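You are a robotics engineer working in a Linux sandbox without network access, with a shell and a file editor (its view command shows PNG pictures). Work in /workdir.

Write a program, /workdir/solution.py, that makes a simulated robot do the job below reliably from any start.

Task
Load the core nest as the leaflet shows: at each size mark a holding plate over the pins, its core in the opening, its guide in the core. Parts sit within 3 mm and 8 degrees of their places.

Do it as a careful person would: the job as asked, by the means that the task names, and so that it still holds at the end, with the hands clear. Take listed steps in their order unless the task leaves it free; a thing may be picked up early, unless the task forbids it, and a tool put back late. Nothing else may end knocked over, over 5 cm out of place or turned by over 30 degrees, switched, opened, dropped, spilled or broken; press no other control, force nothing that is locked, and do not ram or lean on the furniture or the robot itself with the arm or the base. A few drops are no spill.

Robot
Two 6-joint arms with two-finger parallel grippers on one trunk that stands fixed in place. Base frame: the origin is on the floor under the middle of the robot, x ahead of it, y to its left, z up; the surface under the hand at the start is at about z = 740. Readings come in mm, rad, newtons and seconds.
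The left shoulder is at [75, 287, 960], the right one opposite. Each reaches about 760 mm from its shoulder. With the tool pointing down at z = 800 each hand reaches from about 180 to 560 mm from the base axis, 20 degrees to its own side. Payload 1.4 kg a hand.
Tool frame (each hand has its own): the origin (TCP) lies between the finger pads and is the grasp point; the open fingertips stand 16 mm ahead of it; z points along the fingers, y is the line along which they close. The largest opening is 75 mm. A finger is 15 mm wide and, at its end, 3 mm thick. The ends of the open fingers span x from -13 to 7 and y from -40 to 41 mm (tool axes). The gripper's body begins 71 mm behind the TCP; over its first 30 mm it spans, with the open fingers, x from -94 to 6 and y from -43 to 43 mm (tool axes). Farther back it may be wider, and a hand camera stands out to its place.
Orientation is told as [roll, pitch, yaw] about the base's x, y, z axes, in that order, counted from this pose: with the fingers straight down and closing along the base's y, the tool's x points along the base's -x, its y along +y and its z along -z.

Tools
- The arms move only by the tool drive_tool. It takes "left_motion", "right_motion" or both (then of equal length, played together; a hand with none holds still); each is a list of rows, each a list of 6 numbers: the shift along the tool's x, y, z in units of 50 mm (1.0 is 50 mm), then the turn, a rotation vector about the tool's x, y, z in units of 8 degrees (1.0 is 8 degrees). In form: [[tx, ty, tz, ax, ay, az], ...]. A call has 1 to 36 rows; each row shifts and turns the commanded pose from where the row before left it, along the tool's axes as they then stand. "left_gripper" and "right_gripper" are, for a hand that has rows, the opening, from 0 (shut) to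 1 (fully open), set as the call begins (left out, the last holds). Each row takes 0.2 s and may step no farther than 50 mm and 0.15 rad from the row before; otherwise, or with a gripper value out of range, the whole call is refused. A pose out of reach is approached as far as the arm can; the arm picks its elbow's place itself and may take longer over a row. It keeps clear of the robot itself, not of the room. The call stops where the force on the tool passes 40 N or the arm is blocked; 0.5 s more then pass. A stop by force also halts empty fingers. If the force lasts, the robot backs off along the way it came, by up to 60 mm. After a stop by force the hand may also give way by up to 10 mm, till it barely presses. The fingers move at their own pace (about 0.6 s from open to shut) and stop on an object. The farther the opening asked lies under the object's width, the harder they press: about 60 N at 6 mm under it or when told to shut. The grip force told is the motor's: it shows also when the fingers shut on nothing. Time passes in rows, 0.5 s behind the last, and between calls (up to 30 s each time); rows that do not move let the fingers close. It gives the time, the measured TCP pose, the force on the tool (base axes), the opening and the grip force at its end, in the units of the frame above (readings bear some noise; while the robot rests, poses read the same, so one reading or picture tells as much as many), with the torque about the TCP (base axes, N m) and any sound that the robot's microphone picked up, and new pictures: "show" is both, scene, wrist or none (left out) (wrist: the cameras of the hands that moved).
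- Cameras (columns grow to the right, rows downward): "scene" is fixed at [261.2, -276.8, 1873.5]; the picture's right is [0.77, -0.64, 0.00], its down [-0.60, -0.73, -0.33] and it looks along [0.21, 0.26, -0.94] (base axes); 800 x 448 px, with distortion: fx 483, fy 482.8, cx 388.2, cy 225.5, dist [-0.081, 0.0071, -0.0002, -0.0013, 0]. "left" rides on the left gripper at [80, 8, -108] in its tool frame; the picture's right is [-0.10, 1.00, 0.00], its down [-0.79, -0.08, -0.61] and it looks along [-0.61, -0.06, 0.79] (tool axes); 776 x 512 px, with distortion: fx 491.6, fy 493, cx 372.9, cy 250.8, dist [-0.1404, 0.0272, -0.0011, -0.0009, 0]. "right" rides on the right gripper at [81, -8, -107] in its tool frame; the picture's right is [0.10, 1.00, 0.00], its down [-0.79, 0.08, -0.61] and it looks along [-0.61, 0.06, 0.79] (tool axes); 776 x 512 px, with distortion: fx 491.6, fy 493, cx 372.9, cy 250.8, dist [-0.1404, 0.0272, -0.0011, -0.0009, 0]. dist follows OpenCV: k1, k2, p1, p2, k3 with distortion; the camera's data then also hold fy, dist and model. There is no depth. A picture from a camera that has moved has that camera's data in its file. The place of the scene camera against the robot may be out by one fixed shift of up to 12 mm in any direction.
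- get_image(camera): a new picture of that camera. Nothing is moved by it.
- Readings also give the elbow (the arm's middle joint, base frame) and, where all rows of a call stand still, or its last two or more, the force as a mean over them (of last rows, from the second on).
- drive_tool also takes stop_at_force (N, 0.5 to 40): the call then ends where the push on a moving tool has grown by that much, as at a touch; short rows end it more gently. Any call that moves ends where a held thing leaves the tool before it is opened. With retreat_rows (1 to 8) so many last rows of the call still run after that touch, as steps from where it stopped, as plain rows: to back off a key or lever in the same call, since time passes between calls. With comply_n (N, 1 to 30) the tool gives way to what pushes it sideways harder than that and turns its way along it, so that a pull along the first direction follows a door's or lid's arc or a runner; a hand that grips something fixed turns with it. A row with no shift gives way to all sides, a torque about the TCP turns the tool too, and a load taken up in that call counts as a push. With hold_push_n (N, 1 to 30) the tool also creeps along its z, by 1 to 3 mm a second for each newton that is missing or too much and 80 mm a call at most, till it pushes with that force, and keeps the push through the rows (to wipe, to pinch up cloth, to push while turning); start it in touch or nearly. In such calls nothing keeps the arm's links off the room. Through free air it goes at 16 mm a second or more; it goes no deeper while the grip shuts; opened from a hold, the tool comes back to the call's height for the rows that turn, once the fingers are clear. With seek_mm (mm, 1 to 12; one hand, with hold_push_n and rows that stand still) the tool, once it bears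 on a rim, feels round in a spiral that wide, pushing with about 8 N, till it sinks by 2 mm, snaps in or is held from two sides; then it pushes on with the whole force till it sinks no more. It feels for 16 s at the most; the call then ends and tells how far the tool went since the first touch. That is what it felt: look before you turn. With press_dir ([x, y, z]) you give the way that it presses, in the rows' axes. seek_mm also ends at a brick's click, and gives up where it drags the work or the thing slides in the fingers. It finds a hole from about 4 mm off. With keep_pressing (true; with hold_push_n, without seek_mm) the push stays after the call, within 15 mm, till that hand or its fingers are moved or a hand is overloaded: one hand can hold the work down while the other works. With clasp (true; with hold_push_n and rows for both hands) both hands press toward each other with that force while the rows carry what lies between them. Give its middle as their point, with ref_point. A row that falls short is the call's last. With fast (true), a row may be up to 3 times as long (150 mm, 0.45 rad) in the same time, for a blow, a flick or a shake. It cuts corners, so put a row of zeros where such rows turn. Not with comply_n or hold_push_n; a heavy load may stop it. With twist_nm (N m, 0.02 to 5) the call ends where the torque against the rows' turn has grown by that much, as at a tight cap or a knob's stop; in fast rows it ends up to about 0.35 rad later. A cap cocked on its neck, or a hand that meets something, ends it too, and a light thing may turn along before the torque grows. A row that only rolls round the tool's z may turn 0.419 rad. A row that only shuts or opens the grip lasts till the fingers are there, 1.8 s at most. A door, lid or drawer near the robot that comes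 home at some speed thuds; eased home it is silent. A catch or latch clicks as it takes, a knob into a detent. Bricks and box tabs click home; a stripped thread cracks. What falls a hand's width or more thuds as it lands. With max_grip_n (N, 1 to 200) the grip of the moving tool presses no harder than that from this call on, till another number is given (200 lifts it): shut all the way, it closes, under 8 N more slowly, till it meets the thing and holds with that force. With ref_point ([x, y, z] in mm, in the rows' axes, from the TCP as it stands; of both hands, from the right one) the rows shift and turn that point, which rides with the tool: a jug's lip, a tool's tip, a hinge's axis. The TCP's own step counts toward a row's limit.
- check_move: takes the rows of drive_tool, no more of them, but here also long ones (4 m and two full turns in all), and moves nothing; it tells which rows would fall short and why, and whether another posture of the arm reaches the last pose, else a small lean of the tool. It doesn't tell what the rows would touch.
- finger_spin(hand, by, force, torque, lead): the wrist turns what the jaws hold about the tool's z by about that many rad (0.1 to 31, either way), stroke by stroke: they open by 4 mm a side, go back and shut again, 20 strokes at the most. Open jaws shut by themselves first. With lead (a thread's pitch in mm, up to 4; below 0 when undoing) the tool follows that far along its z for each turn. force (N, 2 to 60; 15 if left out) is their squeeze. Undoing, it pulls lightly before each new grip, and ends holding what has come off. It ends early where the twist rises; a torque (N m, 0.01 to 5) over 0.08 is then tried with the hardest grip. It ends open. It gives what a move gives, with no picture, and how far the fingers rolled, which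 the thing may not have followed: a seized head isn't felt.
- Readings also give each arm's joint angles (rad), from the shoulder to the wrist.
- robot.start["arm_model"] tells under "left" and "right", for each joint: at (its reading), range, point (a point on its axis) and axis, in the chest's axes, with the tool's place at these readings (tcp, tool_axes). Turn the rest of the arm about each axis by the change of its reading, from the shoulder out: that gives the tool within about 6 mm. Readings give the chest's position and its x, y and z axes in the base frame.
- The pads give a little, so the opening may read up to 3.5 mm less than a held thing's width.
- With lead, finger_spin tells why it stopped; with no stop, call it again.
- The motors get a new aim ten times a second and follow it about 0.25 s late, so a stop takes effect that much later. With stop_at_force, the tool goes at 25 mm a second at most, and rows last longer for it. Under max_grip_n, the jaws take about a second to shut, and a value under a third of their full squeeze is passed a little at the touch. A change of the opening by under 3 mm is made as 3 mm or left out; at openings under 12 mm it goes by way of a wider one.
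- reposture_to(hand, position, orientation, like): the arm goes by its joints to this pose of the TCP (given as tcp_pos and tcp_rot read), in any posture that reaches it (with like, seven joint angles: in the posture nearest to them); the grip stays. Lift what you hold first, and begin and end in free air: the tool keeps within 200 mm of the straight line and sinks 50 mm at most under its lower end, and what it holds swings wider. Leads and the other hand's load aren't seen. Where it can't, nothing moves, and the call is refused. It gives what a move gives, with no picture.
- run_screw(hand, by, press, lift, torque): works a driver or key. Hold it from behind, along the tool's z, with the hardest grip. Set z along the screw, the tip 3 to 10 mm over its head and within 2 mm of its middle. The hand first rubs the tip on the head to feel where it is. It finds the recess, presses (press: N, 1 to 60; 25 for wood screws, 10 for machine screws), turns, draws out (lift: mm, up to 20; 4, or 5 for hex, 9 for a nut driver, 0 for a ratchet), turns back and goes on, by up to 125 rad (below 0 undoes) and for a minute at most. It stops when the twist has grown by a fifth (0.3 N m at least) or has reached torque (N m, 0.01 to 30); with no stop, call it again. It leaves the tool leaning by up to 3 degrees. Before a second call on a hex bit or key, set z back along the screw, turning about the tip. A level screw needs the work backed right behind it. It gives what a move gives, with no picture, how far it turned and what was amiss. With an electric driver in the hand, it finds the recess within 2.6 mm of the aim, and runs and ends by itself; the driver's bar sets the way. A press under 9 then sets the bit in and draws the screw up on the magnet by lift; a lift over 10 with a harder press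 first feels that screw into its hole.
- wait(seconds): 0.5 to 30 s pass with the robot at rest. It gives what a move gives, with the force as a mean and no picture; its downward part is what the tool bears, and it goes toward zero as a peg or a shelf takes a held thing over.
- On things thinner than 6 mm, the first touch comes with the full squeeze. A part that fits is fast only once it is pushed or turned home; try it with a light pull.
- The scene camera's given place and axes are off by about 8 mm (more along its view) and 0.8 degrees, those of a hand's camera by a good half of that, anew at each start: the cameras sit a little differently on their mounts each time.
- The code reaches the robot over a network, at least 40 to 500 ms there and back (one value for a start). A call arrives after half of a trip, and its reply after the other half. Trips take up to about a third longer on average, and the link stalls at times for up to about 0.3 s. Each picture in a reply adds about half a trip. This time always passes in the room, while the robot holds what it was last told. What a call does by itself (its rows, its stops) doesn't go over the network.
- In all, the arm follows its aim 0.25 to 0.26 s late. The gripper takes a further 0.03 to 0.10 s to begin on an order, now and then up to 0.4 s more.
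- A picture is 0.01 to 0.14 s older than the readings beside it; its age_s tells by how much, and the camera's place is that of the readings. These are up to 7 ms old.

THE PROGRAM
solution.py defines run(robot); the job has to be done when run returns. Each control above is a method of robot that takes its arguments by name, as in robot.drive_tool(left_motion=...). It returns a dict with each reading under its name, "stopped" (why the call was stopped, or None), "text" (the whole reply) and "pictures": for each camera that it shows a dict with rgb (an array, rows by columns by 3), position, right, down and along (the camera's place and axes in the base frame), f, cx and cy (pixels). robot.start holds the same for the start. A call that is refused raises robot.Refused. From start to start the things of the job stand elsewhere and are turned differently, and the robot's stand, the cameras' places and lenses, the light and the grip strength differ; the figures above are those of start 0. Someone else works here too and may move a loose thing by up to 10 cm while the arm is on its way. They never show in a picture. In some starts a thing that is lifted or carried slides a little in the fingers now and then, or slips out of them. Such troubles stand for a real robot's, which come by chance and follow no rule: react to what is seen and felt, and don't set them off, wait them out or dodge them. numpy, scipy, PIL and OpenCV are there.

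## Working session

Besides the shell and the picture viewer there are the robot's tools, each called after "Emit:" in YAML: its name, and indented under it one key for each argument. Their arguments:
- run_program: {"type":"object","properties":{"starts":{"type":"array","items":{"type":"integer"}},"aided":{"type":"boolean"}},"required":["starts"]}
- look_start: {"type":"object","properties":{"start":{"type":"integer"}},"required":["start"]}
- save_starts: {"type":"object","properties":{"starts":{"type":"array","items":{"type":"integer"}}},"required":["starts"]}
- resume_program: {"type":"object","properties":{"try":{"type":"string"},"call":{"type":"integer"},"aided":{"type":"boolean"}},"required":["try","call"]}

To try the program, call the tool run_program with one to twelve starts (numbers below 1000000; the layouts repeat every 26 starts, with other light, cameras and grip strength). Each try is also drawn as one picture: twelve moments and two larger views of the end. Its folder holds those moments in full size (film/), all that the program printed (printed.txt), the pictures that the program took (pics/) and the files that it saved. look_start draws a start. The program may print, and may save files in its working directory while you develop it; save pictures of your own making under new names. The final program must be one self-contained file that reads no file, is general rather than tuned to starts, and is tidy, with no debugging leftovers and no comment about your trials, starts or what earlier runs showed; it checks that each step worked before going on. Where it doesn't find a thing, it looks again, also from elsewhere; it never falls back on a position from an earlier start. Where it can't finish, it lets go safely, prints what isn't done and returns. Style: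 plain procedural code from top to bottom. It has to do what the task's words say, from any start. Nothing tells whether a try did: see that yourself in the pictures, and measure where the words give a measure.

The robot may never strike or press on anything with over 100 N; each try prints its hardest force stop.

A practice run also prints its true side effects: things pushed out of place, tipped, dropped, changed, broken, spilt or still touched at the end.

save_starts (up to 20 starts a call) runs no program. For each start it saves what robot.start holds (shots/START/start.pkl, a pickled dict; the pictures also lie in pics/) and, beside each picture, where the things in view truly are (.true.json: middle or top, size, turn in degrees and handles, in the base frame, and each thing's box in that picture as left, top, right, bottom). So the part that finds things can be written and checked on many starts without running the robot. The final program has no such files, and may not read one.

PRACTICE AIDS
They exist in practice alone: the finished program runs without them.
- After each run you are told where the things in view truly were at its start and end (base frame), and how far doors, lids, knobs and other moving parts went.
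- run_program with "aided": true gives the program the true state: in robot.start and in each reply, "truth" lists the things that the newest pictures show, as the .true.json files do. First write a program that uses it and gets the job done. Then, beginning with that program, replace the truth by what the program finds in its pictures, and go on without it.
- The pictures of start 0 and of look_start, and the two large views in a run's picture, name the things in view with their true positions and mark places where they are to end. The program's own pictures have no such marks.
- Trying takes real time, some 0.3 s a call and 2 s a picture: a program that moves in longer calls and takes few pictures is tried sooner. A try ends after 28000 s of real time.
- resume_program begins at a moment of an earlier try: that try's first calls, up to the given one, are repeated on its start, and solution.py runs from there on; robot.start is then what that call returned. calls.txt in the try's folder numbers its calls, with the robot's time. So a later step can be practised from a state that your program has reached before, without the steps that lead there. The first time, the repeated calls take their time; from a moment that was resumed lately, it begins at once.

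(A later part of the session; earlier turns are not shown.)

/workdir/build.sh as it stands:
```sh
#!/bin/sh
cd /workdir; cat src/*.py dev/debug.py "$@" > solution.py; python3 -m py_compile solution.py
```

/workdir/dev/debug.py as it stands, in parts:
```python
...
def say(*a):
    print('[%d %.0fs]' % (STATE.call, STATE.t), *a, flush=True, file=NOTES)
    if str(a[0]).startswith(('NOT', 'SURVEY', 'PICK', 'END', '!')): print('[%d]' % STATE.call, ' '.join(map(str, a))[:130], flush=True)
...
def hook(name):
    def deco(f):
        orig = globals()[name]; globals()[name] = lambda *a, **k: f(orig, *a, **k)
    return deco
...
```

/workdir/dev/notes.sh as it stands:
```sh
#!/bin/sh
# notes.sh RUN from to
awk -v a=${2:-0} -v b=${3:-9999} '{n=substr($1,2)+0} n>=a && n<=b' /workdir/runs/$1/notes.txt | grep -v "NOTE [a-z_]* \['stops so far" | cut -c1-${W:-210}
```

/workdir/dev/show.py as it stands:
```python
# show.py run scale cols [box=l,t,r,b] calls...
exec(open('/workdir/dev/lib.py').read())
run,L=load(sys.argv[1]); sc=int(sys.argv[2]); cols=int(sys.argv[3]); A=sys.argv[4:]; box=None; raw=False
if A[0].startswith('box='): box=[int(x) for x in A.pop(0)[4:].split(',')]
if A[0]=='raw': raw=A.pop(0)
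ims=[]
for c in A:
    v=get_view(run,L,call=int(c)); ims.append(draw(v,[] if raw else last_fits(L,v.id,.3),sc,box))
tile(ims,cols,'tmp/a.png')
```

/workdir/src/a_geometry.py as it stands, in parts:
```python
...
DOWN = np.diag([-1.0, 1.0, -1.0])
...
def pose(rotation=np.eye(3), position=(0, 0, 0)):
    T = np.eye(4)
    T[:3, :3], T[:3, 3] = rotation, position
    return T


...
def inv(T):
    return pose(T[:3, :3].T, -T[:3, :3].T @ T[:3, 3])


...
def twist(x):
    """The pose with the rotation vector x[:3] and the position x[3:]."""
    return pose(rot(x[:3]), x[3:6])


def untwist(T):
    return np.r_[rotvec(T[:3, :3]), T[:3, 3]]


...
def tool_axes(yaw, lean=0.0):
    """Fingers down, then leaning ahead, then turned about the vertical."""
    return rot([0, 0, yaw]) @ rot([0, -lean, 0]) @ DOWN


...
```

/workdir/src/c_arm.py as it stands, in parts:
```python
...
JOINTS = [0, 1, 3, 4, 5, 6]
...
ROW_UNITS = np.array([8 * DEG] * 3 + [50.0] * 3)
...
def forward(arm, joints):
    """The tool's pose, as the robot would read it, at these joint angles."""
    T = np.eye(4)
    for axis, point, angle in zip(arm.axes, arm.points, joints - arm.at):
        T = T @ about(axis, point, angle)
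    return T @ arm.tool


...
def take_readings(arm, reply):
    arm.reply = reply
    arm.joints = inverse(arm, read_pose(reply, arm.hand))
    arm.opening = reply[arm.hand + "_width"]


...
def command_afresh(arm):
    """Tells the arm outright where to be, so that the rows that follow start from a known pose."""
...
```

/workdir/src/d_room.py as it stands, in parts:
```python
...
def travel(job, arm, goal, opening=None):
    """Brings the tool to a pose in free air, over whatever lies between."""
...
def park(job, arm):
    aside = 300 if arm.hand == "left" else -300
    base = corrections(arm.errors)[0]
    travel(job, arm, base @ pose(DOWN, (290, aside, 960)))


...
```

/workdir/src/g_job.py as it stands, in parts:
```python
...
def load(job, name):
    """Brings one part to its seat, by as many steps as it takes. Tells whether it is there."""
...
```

```bash
cd /workdir; python3 dev/lag.py 016_start8 229 239 ; echo; python3 dev/lag.py 016_start18 195 205; echo;  python3 dev/lag.py 016_start25 105 119; python3 - <<'E'
import pickle
L=pickle.load(open('/workdir/runs/016_start18/log.pkl','rb'))
for l in L:
    if l[0]=='call' and 197<=l[1]<=200: print(l[3], l[4]['time'], l[4]['right_joint angles'])
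E
```

```text
229 dri r dc [    1   -35    77   -69    -7    -8] dq [    2   -11    68   -60    -2    -3] lag [   -3    -9   -12     7    -5    -8] w 20 el 0.84
230 dri r dc [   -2     0    28   -26    -0    -3] dq [   -3    -2    29   -29     0    -3] lag [   -2    -7   -13    10    -5    -9] w 20 el 0.86
231 dri r dc [    0    13     0    -0    -0    -0] dq [    1     1     6    -3     0    -5] lag [   -2     5   -19    12    -5    -3] w 20 el 0.87
232 dri r dc [    0     0    -0   -20    -0    12] dq [   -0     1   -20    -9    -2     4] lag [   -1     4     0     1    -3     5] w 20 el 0.85
233 dri r dc [    1     0    -0    29     9     1] dq [    2     1    11    18     2     4] lag [   -3     3   -11    12     4     2] w 20 el 0.86
234 dri r dc [   -1     0    -0   -21     0    -9] dq [   -2     3   -10    -5     2    -4] lag [   -2    -0    -1    -4     2    -3] w 20 el 0.85
235 dri r dc [    1     0    -0    19    -9     1] dq [    0    -3    10     3    -6     0] lag [   -1     3   -11    12    -1    -3] w 20 el 0.86
236 dri r dc [    1    -0     0   -18     9     1] dq [    2    -1     5   -17     6    -0] lag [   -2     3   -16    10     2    -1] w 20 el 0.87
237 dri r dc [   -1    -0     0     8    -9     7] dq [   -0     4   -10    10    -2     5] lag [   -2    -1    -6     8    -5     1] w 20 el 0.86
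238 dri r dc [   -0    -0     0     6     0    -9] dq [   -1    -4     9    -4    -3    -6] lag [   -1     3   -15    17    -2    -2] w 20 el 0.87
239 dri r dc [    1     0    29   -30     9     9] dq [    1     1    38   -24     8     6] lag [   -2     3   -24    12    -1     1] w 20 el 0.90

195 dri r dc [   -1    -0    77   -69     0     2] dq [   -0    23    62   -22    -0     4] lag [    0    -2    -9     5    -2     2] w 20 el 0.84
196 dri r dc [   -1   -37    27   -25     0    -9] dq [   -0   -24    17   -21     0    -4] lag [    0   -15     1    -0    -2    -2] w 20 el 0.85
197 dri r dc [    0    13     0     0     0     0] dq [   -1    -1    24   -11     0     1] lag [    1    -1   -23    11    -2    -4] w 20 el 0.88
198 dri r dc [    0    -0     3   -28     0     1] dq [   -1     1   -14   -16    -0    -1] lag [    2    -1    -5    -1    -2    -2] w 20 el 0.86
199 dri r dc [    2     0     0    24     0     8] dq [    3    -2    24     4     0     3] lag [    1     0   -29    18    -2     3] w 20 el 0.89
200 dri r dc [   -5    -0    10   -33     0    -9] dq [   -3    -1    -7   -21     0    -0] lag [    0     2   -12     5    -2    -5] w 20 el 0.88
201 dri r dc [    4    -0     0    18     0    -1] dq [    3     3     3    10    -0    -3] lag [    2    -1   -15    14    -2    -2] w 20 el 0.88
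202 dri r dc [   -1     0    -0     5    -0     9] dq [   -0    -1    -3    12     0     1] lag [    1    -0   -12     7    -2     6] w 20 el 0.88
203 dri r dc [   -0     0    -0   -16    -0     2] dq [   -1    -4    -3   -14     0     3] lag [    3     4    -8     5    -2     5] w 20 el 0.88
204 dri r dc [    1     0    -0    15    -0    -1] dq [    2    -2    18     4    -0     2] lag [    2     6   -26    16    -2     3] w 20 el 0.89
205 dri r dc [   -0    -0     7   -27     0    -9] dq [   -2     2     3   -19    -0    -4] lag [    4     3   -23     8    -2    -2] w 20 el 0.90

105 dri l dc [    3    39    43   -55     0    -1] dq [    3    12    21   -40     1     1] lag [    0   -21    -1   -12    33    -9] w 30 el 1.32
106 dri l dc [   -4     0    24   -20    -0    -2] dq [   -3    -1    32   -30    -2    -1] lag [   -1   -20    -9    -3    35   -10] w 30 el 1.35
107 dri l dc [    0   -13     0     0     0     0] dq [    3    -1     9    -7     2    -5] lag [   -4   -32   -19     4    33    -6] w 30 el 1.36
108 dri l dc [   -1     0    -0   -22    -1    12] dq [   -3     2    -4   -11    -2     4] lag [   -2   -34   -15    -7    34     3] w 30 el 1.35
109 dri l dc [    6     0     0    14     1    -0] dq [    3    -1     3    12     0     3] lag [    1   -33   -17    -5    35    -0] w 30 el 1.36
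110 dri l dc [   -4    -0    -0   -13     1    -8] dq [   -3    -0    -1   -11     1    -2] lag [   -1   -33   -16    -7    35    -6] w 30 el 1.35
111 dri l dc [    4     0     0    12     0    -1] dq [    2    -0     1     1    -0     0] lag [    2   -33   -16     3    36    -7] w 30 el 1.36
112 dri l dc [   -0     0    -0     7     0    -1] dq [    1     0    -1    13     1     0] lag [    0   -33   -16    -3    36    -8] w 30 el 1.35
113 dri l dc [   -4    -0     0   -17    -0    -2] dq [   -2    -2     2   -20     4     0] lag [   -2   -31   -18    -0    31   -10] w 30 el 1.36
114 dri l dc [    1     0     0    14   -13    -1] dq [    1     2    -1    10    -5    -2] lag [   -2   -33   -17     3    24    -9] w 30 el 1.36
115 dri l dc [   -0     0    19   -32     0     0] dq [   -0    -2     3   -14    -0     0] lag [   -2   -31    -1   -15    24    -9] w 30 el 1.36
116 dri l dc [    0     0     0    23     1     1] dq [   -0     2    14     5    -1    -1] lag [   -2   -32   -14     3    26    -7] w 30 el 1.37
117 dri l dc [    0    -0    -0   -28     8    12] dq [    0     1     0   -17     1     7] lag [   -1   -33   -15    -8    33    -2] w 30 el 1.37
118 dri l dc [    0     0     0     9     1    -9] dq [   -1    -3     4     0     0    -2] lag [   -1   -30   -19     1    34    -9] w 30 el 1.38
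119 dri l dc [    0    -0    21   -31    -0    -4] dq [    1     2     9   -21    -0    -6] lag [   -1   -33    -7    -9    34    -7] w 30 el 1.39
{'right_motion': [[0.011, -0.0, 0.062, -0.0, 0.053, 0.0], [0.007, -0.0, 0.034, -0.0, 0.029, 0.0], [0.003, -0.0, 0.017, -0.0, 0.015, 0.0]]} 357.7 [0.3, 0.93, 0.0, 0.874, 1.349, 1.571, -0.002]
{'right_motion': [[-0.065, -0.0, 0.026, 0.0, -0.096, -0.0], [-0.03, 0.002, 0.006, 0.001, -0.045, -0.0], [-0.016, 0.001, 0.003, -0.0, -0.024, -0.0], [-0.008, 0.001, 0.001, -0.0, -0.012, -0.0]]} 359.2 [0.298, 0.929, 0.0, 0.864, 1.332, 1.571, -0.002]
{'right_motion': [[0.028, 0.006, -0.005, -0.0, 0.041, 0.046], [0.047, 0.009, -0.009, 0.0, 0.071, 0.001], [0.026, 0.004, -0.005, 0.001, 0.038, -0.0], [0.013, 0.003, -0.002, -0.0, 0.02, -0.0]]} 360.8 [0.302, 0.93, 0.0, 0.883, 1.337, 1.571, 0.002]
{'right_motion': [[-0.066, -0.037, 0.062, 0.0, -0.096, -0.029], [-0.026, -0.006, 0.005, 0.0, -0.039, -0.0], [-0.014, -0.003, 0.002, 0.001, -0.021, -0.0], [-0.007, -0.002, 0.002, -0.0, -0.011, -0.0]]} 362.4 [0.298, 0.929, 0.0, 0.878, 1.318, 1.571, 0.0]
```

```bash
cd /workdir; cat > dev/x7.py <<'E'
@hook('work')
def _(orig, job):
    arm = job.arms[1]
    for a in job.arms: command_afresh(a); park(job, a)
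    goal = pose(tool_axes(0.3, 0), (480, -170, 880)); travel(job, arm, goal, 20)
    f = lambda v: ' '.join('%4.0f' % x for x in v * 1e3)
    def go(c, how, extra=0):
        if how == 'rows':
            step = np.round(untwist(inv(go.T) @ forward(arm, c)) / ROW_UNITS, 4); go.T = go.T @ twist(step * ROW_UNITS)
            take_readings(arm, arm.robot.drive_tool(right_motion=[np.roll(step, 3).tolist()] + [[0.] * 6] * extra))
        else:
            T = go.T = forward(arm, c); turn = Rotation.from_matrix(T[:3, :3] @ DOWN).as_euler("xyz")
            take_readings(arm, arm.robot.reposture_to(hand='right', position=T[:3, 3].tolist(), orientation=turn.tolist(), like=arm.reply["right_joint angles"]))
    for how, extra in (('rows', 0), ('rows', 10), ('rep', 0)):
        c0 = arm.joints.copy(); go(c0, 'rep'); q0 = arm.joints
        say(how, extra, f(q0 - c0))
        for j, amp in ((3, 6), (1, 6)):
            for k in (1, 2, 3, 4, 5, 4, 3, 2, 1, 0, -1, -2, -3, -2, -1, 0):
                c = c0.copy(); c[j] += k * amp * 1e-3; go(c, how, extra)
                say('  j%d c %3d' % (j, k * amp), 'q', f(arm.joints - c0))
    r = arm.robot.check_move(right_motion=[[0.1, 0, 0, 0, 0.1, 0]]); say(r)
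E
./build.sh dev/x7.py
```

```text
(no output)
```

Emit:
run_program:
  starts: [18]

```text
start 18: the program ran to its end; ended at 170 s after 105 calls; force stops 0; side effects: none; picture: runs/017_start18/film.png
truly, at the start (base frame, mm): small bore holding plate middle [514.0, 333.0, 773.0], turned -78.0 degrees; small square core middle [649.0, -259.0, 753.0], turned 100.0 degrees; small bore guide middle [393.0, -391.0, 762.0], turned 126.0 degrees; medium bore holding plate middle [535.0, 467.0, 773.0], turned -110.0 degrees; medium square core middle [450.0, -231.0, 753.0], turned 1.0 degrees; medium bore guide middle [343.0, -282.0, 762.0], turned -83.0 degrees; large bore holding plate middle [625.0, 388.0, 773.0], turned -84.0 degrees; large square core middle [727.0, -372.0, 753.0], turned -123.0 degrees; large bore guide middle [542.0, -312.0, 762.0], turned 127.0 degrees; coil keeper middle [555.0, -615.0, 749.0], turned -90.0 degrees
truly, at the end (base frame, mm): small bore holding plate middle [514.0, 333.0, 773.0], turned -78.0 degrees; small square core middle [649.0, -259.0, 753.0], turned 100.0 degrees; small bore guide middle [393.0, -391.0, 762.0], turned 126.0 degrees; medium bore holding plate middle [535.0, 467.0, 773.0], turned -110.0 degrees; medium square core middle [450.0, -231.0, 753.0], turned 1.0 degrees; medium bore guide middle [343.0, -282.0, 762.0], turned -83.0 degrees; large bore holding plate middle [625.0, 388.0, 773.0], turned -84.0 degrees; large square core middle [727.0, -372.0, 753.0], turned -123.0 degrees; large bore guide middle [542.0, -312.0, 762.0], turned 127.0 degrees; leaflet middle [843.0, -72.0, 873.0], turned -102.0 degrees
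[105] NOTE check_move ['every row is in reach']
Not done: the small plate is not seated.
Not done: the medium plate is not seated.
Not done: the large plate is not seated.
Not done: the small core is not seated.
Not done: the medium core is not seated.
Not done: the large core is not seated.
Not done: the small guide is not seated.
Not done: the medium guide is not seated.
Not done: the large guide is not seated.
[105] END cpu 1
```

```bash
cd /workdir; cut -d']' -f2- runs/017_start18/notes.txt | cut -c1-400 > tmp/n.txt; paste <(sed -n 1,33p tmp/n.txt) <(sed -n 34,66p tmp/n.txt | cut -c12-) <(sed -n 67,99p tmp/n.txt| cut -c12-); tail -n +100 tmp/n.txt
```

```text
 rows 0   -1    2   -3   -2    0   -0	 0   -1    2   -3   -1   -1	   -2    3   -1   -0    0
   j3 c   6 q   -0    6   -8   13   -0    1	 q    0    1    3    3   -0    0	 q   -0    3  -10   16   -0   -1
   j3 c  12 q    0    6  -10   13   -0    1	 q    0    1    9    9   -0    0	 q    0    0   -2   10   -0   -1
   j3 c  18 q   -1    5  -14   23   -0    1	 q   -0   -1    7   13   -0   -0	 q    1    1    3   19   -1   -0
   j3 c  24 q   -3    5  -13   34   -0    0	 q    0    0   -5   28   -0    0	 q    1   -0    4   19   -1   -0
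   j3 c  30 q   -1    7    1   30   -0   -0	 q    0    2    3   26   -0    0	 q    1   -0    7   27   -0    0
   j3 c  24 q   -2    3    4   26   -1    0	 q    1   -1  -12   29   -0    1	 q    1    2    2   28   -0    1
   j3 c  18 q   -1    4   -1   16   -1    0	 q    1    1   -1   16   -0    1	 q   -0   -1   -2   19   -0   -0
   j3 c  12 q   -1    3   -1   17   -1    0	 q   -0    0   -5   14   -0   -0	 q    0    0   11    5   -0    0
   j3 c   6 q   -2    4   -3   13   -0   -1	 q   -0   -0   -4   13   -0   -0	 q   -1   -2   -3    8   -0    0
   j3 c   0 q    0    6  -14    8   -0    1	 q    0    1    0    1   -0    0	 q   -1   -1   -3    1    0   -1
   j3 c  -6 q   -1    5    2   -9    0   -0	 q    0    2   -2   -5    0    0	 q   -0   -1   -4    2    0   -0
   j3 c -12 q   -1    7   -1   -6    0   -0	 q    0    2    8  -16    0    0	 q    0   -1    1  -12    0    0
   j3 c -18 q   -1    4    6  -19    0    1	 q   -0    2   -7  -14    0    1	 q    0   -1    2  -20    0    0
   j3 c -12 q   -1    5   -6   -4    0    1	 q   -0   -0   -2  -15    0   -0	 q    0   -1    6  -11    0    0
   j3 c  -6 q   -1    5   -1   -6   -1    0	 q    0    2    6  -13    0   -1	 q    1    2    4  -11    0    1
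   j3 c   0 q   -1    4    5   -1   -0    1	 q   -0    1    5   -1   -1   -0	 q    0    2    2   -5    0    0
   j1 c   6 q   -3    4    6    1   -0    1	 q    0    3   13   -9   -0    0	 q    0   -0    6   -2   -0    0
   j1 c  12 q    0    3   10   -2   -0    2	 q    0    2   17  -12   -0    0	 q    1    2    3   -3   -0    1
   j1 c  18 q    0   10   -1    2   -0    0	 q   -1    2   18  -13   -0   -0	 q    1    4    7   -3   -0    0
   j1 c  24 q   -0   16   -1    5   -0   -0	 q    0    9   10   -5   -0   -1	 q    1   14    2    0   -0   -0
   j1 c  30 q   -0   20   -1    0   -0    1	 q    0   12   11   -7   -0    0	 q    0   20    2    2   -1   -1
   j1 c  24 q    1   20   -8    6   -0    1	 q    0   14    7   -3   -0    0	 q    1   18    4   -1   -0    1
   j1 c  18 q    1   20   -7    1   -0    1	 q    0   16    4   -1   -0    0	 q    1   20    7   -5   -0    1
   j1 c  12 q    1   22  -10    7   -0    1	 q   -1   14    8   -8   -0    1	 q    1   18   -4    4   -0    0
   j1 c   6 q    0   20  -15   12   -0    2	 q   -0   13    5   -1   -0   -0	 q    1   18   -6    5   -0   -0
   j1 c   0 q   -1   19  -16   11   -0    1	 q   -0    8   12  -10   -1   -1	 q    1   17   -6    2   -0    1
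   j1 c  -6 q   -0   10    1    1   -0    2	 q    0    2   15  -10   -0    0	 q    1   13   -7    3   -0   -0
   j1 c -12 q   -3    4   -6   -0    0    0	 q    0   -1   14   -8   -0   -1	 q    0   10   -6    5   -0   -1
   j1 c -18 q   -3    2  -10    4    0    0	 q   -1   -2    1   -2    0    0	 q    0    0    2    0   -0   -1
   j1 c -12 q   -1    3   -7    2    0    1	 q   -1   -2    2   -2    0   -2	 q    1   -4   11   -4   -0    0
   j1 c  -6 q   -1    1    9   -1   -0    1	 q   -0   -4    3    2    0   -0	 q    1   -3    2    2   -0   -0
   j1 c   0 q   -1    3    4    0   -0    1	 q   -1   -3   -0   -1    0   -1	 q    1   -2    1   -2    0   -0
 NOTE check_move ['every row is in reach']
 {'stopped': None, 'text': 'every row is in reach', 'every row is in reach': '', 'pictures': {}}
 END cpu 1
```

```bash
cd /workdir; cat > dev/x7.py <<'E'
@hook('work')
def _(orig, job):
    arm = job.arms[1]
    for a in job.arms: command_afresh(a); park(job, a)
    f = lambda v: ' '.join('%4.0f' % x for x in v * 1e3)
    for x in (480, 330):
        goal = pose(tool_axes(0.3, 0), (x, -170, 880)); travel(job, arm, goal, 20); command_afresh(arm)
        q0 = np.array(arm.reply['right_joint angles'])[JOINTS]; p0 = np.array(arm.reply['right_tcp_pos'])
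        def show(tag, r): say(tag, f(np.array(r['right_joint angles'])[JOINTS] - q0), np.array(r['right_tcp_pos']) - p0)
        for k in range(5): show('still', arm.robot.drive_tool(right_motion=[[0.] * 6] * 2))
        for k in range(2): show('wait ', arm.robot.wait(seconds=1))
        for k in range(6): show('tiny ', arm.robot.drive_tool(right_motion=[[0., 0, 0.002 * (-1) ** k, 0, 0, 0]]))
        for k in range(6): show('roll ', arm.robot.drive_tool(right_motion=[[0., 0, 0, 0, 0, 0.2 * (-1) ** k]]))
        for k in range(6): show('z .5 ', arm.robot.drive_tool(right_motion=[[0., 0, 0.01 * (-1) ** k, 0, 0, 0]]))
        for k in range(16): show('z+1  ', arm.robot.drive_tool(right_motion=[[0., 0, 0.02, 0, 0, 0]]))
        take_readings(arm, arm.robot.wait(seconds=1)); command_afresh(arm)
E
./build.sh dev/x7.py
```

```text
(no output)
```

Emit:
run_program:
  starts: [18]

```text
start 18: the program ran to its end; ended at 105 s after 94 calls; force stops 0; side effects: none; picture: runs/018_start18/film.png
truly, at the start (base frame, mm): small bore holding plate middle [514.0, 333.0, 773.0], turned -78.0 degrees; small square core middle [649.0, -259.0, 753.0], turned 100.0 degrees; small bore guide middle [393.0, -391.0, 762.0], turned 126.0 degrees; medium bore holding plate middle [535.0, 467.0, 773.0], turned -110.0 degrees; medium square core middle [450.0, -231.0, 753.0], turned 1.0 degrees; medium bore guide middle [343.0, -282.0, 762.0], turned -83.0 degrees; large bore holding plate middle [625.0, 388.0, 773.0], turned -84.0 degrees; large square core middle [727.0, -372.0, 753.0], turned -123.0 degrees; large bore guide middle [542.0, -312.0, 762.0], turned 127.0 degrees; coil keeper middle [555.0, -615.0, 749.0], turned -90.0 degrees
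truly, at the end (base frame, mm): small bore holding plate middle [514.0, 333.0, 773.0], turned -78.0 degrees; small square core middle [649.0, -259.0, 753.0], turned 100.0 degrees; medium bore holding plate middle [535.0, 467.0, 773.0], turned -110.0 degrees; medium square core middle [450.0, -231.0, 753.0], turned 1.0 degrees; medium bore guide middle [343.0, -282.0, 762.0], turned -83.0 degrees; large bore holding plate middle [625.0, 388.0, 773.0], turned -84.0 degrees; large square core middle [727.0, -372.0, 753.0], turned -123.0 degrees; large bore guide middle [542.0, -312.0, 762.0], turned 127.0 degrees
Not done: the small plate is not seated.
Not done: the medium plate is not seated.
Not done: the large plate is not seated.
Not done: the small core is not seated.
Not done: the medium core is not seated.
Not done: the large core is not seated.
Not done: the small guide is not seated.
Not done: the medium guide is not seated.
Not done: the large guide is not seated.
[94] END cpu 1
```

```bash
cd /workdir; cut -d']' -f2- runs/018_start18/notes.txt | cut -c1-400 > tmp/n.txt; paste <(sed -n 1,41p tmp/n.txt) <(sed -n 42,82p tmp/n.txt | cut -c7-)
```

```text
 still    0    0    0    0    0    0 [-0.1 -0.1  0. ]	    0    0    0    0    0    0 [0.  0.  0.1]
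 still    0    0    0    0    0    0 [-0.1 -0.1 -0.1]	    0    0    0    0    0    0 [0.  0.1 0.1]
 still    0    0    0    0    0    0 [-0.1 -0.1 -0.1]	    0    0    0    0    0    0 [0.  0.1 0.1]
 still    0    0    0    0    0    0 [-0.2 -0.1 -0.1]	    0    0    0    0    0    0 [0.  0.1 0.1]
 still    0    0    0    0    0    0 [-0.2 -0.1 -0.1]	    0    0    0    0    0    0 [0.  0.1 0.1]
 wait     0   -2    2    0    0    0 [-0.2 -0.1 -0.1]	    0    0    0    0    0    0 [0.1 0.1 0.1]
 wait     0   -2    2    0    0    0 [-0.3 -0.1 -0.1]	    0    0    0    0    0    0 [0.1 0.1 0.1]
 tiny    -2   -2    2    0    0   -2 [-0.4 -0.4 -0.3]	    0    0    0    0    0    0 [0.1 0.1 0.1]
 tiny    -2   -2    2    0    0   -2 [-0.4 -0.3 -0.2]	    2    0    0    0    0    0 [0.  0.5 0.2]
 tiny     0   -2    2    0    0    0 [-0.5  0.1  0. ]	    0    0    0    0    0    0 [0.  0.4 0.1]
 tiny     0   -2    2    0    0    0 [-0.5  0.1  0. ]	    0    0    0    0    0    0 [0.1 0.1 0.1]
 tiny     0   -2    2    0    0   -2 [-0.4 -0.2  0. ]	    0    0    0    0    0    0 [0.1 0.1 0.1]
 tiny    -2    0   10   -4    0   -2 [-1.5 -0.6 -2.4]	   -1    0    0    0    0   -2 [ 0.2 -0.1  0.1]
 roll    -3    0   10   -4    0   17 [-1.7 -0.4 -2.4]	   -3    0    0    0    0   18 [0.1 0.  0.1]
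 roll    -2    0   10   -4    0    1 [-1.7 -0.3 -2.4]	   -1    0    0    0    0    5 [0.  0.  0.1]
 roll    -2    0   10   -4    0   19 [-1.8  0.1 -2.4]	   -3    0    0    0    0   16 [0.  0.1 0.1]
 roll    -2   -2   12   -4    0    5 [-2.1 -0.3 -2.4]	    0    0    0    0    0    5 [-0.2  0.5  0.1]
 roll    -2    0   10   -4    0   17 [-1.8 -0.2 -2.4]	   -3    0    0    0    0   16 [ 0.1 -0.1  0.1]
 roll     0   -2   19   -2    0    3 [-4.  -0.5 -3.5]	    2    0    0    0    0    5 [-0.1  0.8  0. ]
 z .5     0   -2   14   -4    0    3 [-2.1  0.  -2.5]	    0    0    0   -2    0    5 [ 0.2  0.5 -0.2]
 z .5     0   -2   14   -4    0    3 [-2.1  0.2 -2.3]	    0    0    0    0    0    5 [0.1 0.4 0.1]
 z .5     0   -2   14   -4    0    3 [-2.   0.2 -2.3]	    0    0    1   -2    0    5 [ 0.2  0.4 -0.1]
 z .5     0   -4    7   -2    0    3 [-1.2  0.3 -0.4]	    0    0    0    0    0    5 [0.1 0.4 0. ]
 z .5     0   -4    7   -2    0    3 [-1.2  0.3 -0.3]	    0    0    0    0    0    5 [ 0.1  0.4 -0.1]
 z .5     0   -4    7   -2    0    3 [-1.2  0.3 -0.3]	    0    0    0    0    0    5 [ 0.1  0.4 -0.1]
 z+1      0   -2    3   -2    0    3 [-0.7  0.3 -0.1]	   -1    0    1    0    0    4 [ 0.4 -0.1 -0.2]
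 z+1      0   -2    3   -4    0    3 [-0.2  0.3 -0.6]	   -1    0    1   -2    0    4 [ 0.4  0.2 -0.3]
 z+1      0   -2    7   -7    0    3 [ 0.   0.3 -1.4]	    0    0    1   -5    0    2 [ 0.8  1.  -0.4]
 z+1      0   -2    7   -7    0    3 [-0.1  0.3 -1.6]	    0    0    1  -11    0    2 [ 1.9  1.4 -0.5]
 z+1      0    0   23  -18    0    3 [-1.6  0.1 -5.7]	    0    2    1  -14    0    2 [ 2.8  1.6 -1.2]
 z+1      0    0   23  -20    0    3 [-1.   0.1 -6.1]	   -1    0    7  -19    0    0 [ 2.4  0.8 -2.1]
 z+1      0    0   30  -27    0    3 [-1.4  0.1 -7.8]	   -1    2   10  -26    0    2 [ 2.4  1.  -3.4]
 z+1      0    0   31  -27    0    3 [-1.3  0.  -7.8]	    0    4   12  -30    0    2 [ 2.6  1.3 -4.5]
 z+1      0    0   31  -30    0    3 [-0.5  0.3 -8.4]	   -1    4   21  -33    0    0 [ 1.   0.3 -6.2]
 z+1      0    2   37  -35    0    3 [ -0.8   0.3 -10.2]	    0    5   21  -37    0    2 [ 1.3  1.1 -6.7]
 z+1      0    2   45  -42    0    3 [ -1.3   0.1 -12.4]	    0   11   21  -37    0    0 [ 1.1  0.8 -8.2]
 z+1      0    2   47  -42    0    3 [ -1.6   0.1 -12.7]	    0   11   21  -37    0    0 [ 1.1  0.7 -8.1]
 z+1      0    3   45  -46    0    3 [ -0.5   0.6 -13.2]	    0   11   21  -40    0    0 [ 1.6  0.9 -8.3]
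 z+1      0    3   49  -51    0    3 [ -0.2   0.3 -14.2]	    0   11   22  -44    0    2 [ 2.2  1.1 -9. ]
 z+1      0    3   49  -54    0    3 [  0.3   0.4 -14.4]	    0   12   29  -54    0    2 [  2.2   1.  -11.3]
 z+1      0    3   59  -60    0    3 [ -0.7   0.4 -17.1]	    0   18   29  -58    0    2 [  2.3   1.2 -12.8]
```

```bash
cd /workdir; W=170 dev/notes.sh 015_start38 160 255; python3 dev/show.py 015_start38 1 2 171 228 166 223
```

```text
[163 378s]   steps 9 [ -7.9 -14.2  -7.3] [ -9.9 -13.9  13.6]
[164 378s] HELD SHIFTED [-1.  -0.1  0.2] [ 0.6 -6.   0.5] q 0.87/101
[164 378s]   off [-11.  -14.7  10.7] [-8.6  1.6 -1.6] q 0.87/101 q 0.86/42 base [ 1.4  0.6 -0.8] F [-3.3, -1.3, 7.0]
[165 383s] NOTE drive_tool ['the left tool went since the first touch: [0.0, -0.6, -7.6]', 'stopped in row 3 (left hand): it sank and bears again, or is held from two sid
[166 383s] HELD SHIFTED [0.6 0.  0.3] [-0.3  8.1 -0. ] q 0.82/109
[166 383s]   off [-11.  -14.6   2.8] [ 0.  1. -2.] q 0.82/109 q 0.84/45 base [ 1.7 -0.4  0.4] F [-0.3, 0.0, 0.3]
[171 392s] NOT SEATED ('plate', 2) [-6.   1.6  0.2] tilt 0.7 q 0.25/83 q 0.56/39
[185 428s] spotted ('plate', 2) [490.7  19.4 781.5] yaw 84.4 tilt 0.2 q 0.95/148
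[185 428s] PLAN ('plate', 2) ('left', 0, True)
[195 448s]   picked 21.8 [1.4 0.  0.4] [-0.4 -0.8 -0.3] q 0.76/120
[197 452s]   off [ 0.1 -1.3 39.7] [-0.3 -0.2  0.2] q 0.72/120 q 0.84/38 base [ 2.3 -0.1  1.4] F [0.1, 0.5, -2.2]
[199 454s]   off [-0.8 -0.1 24.6] [-0.3  0.1 -0.1] q 0.71/120 q 0.89/35 base [2.3 0.  1.7] F [2.6, -1.9, -3.4]
[202 460s]   steps 3 [ 1.  -0.2 -0.2] [ 2.7 -1.1 20.8]
[203 460s]   off [ 3.2 -0.9 17.7] [-0.5 -2.1  0.1] q 0.75/121 q 0.91/35 base [ 2.2 -0.1  0.1] F [0.5, -2.2, 4.9]
[204 478s] NOTE drive_tool ['the left tool went since the first touch: [-1.2, -2.6, -5.0]']
[205 478s]   off [ 3.1 -2.  18.9] [-1.2 -9.7  1.1] q 0.72/118 q 0.90/29 base [-1.3 -4.6 -1.5] F [4.6, -0.9, 6.1]
[207 481s]   off [-18.7  -1.2  25.5] [-1.9 -3.8  0.8] q 0.76/119 q 0.74/39 base [ 2.2 -7.2 -4. ] F [-1.2, 1.6, -3.7]
[213 495s]   off [-17.1 -12.8   8.8] [-0.6  3.7 -0.8] q 0.81/121 q 0.65/40 base [ 0.3 -0.2 -0.8] F [-4.2, 2.8, -4.6]
[222 521s]   steps 9 [-15.4 -11.4  -8.2] [-15.2 -12.2   8.6]
[223 521s]   off [-16.4 -15.1   1.6] [-0.2  0.4 -0.8] q 0.79/120 q 0.85/40 base [ 1.5  1.4 -0.3] F [-4.4, 0.7, 7.8]
[228 529s] NOT SEATED ('plate', 2) [ 0.6  1.3 -5. ] tilt 0.6 q 0.12/112 q 0.49/43
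[242 565s] spotted ('plate', 2) [477.5  21.  782.2] yaw 86.0 tilt 0.2 q 0.94/158
[242 565s] PLAN ('plate', 2) ('left', 0, True)
[251 584s]   picked 21.8 [-0.2  0.   0.4] [-0.3 -0.6  0.2] q 0.85/118
[253 587s] HELD SHIFTED [-0.4 -0.2  6.6] [ 2.  -0.7  0.9] q 0.75/114
[253 587s]   off [-3.2 -1.2 29.3] [-0.6  2.3 -1. ] q 0.75/114 q 0.77/44 base [2.4 0.2 1.4] F [-4.1, 3.4, -3.2]
[255 589s]   off [ 1.9  1.6 25. ] [-0.2 -0.2 -0.1] q 0.77/114 q 0.86/37 base [ 1.9 -1.9  2.6] F [5.3, -3.0, -4.7]
```

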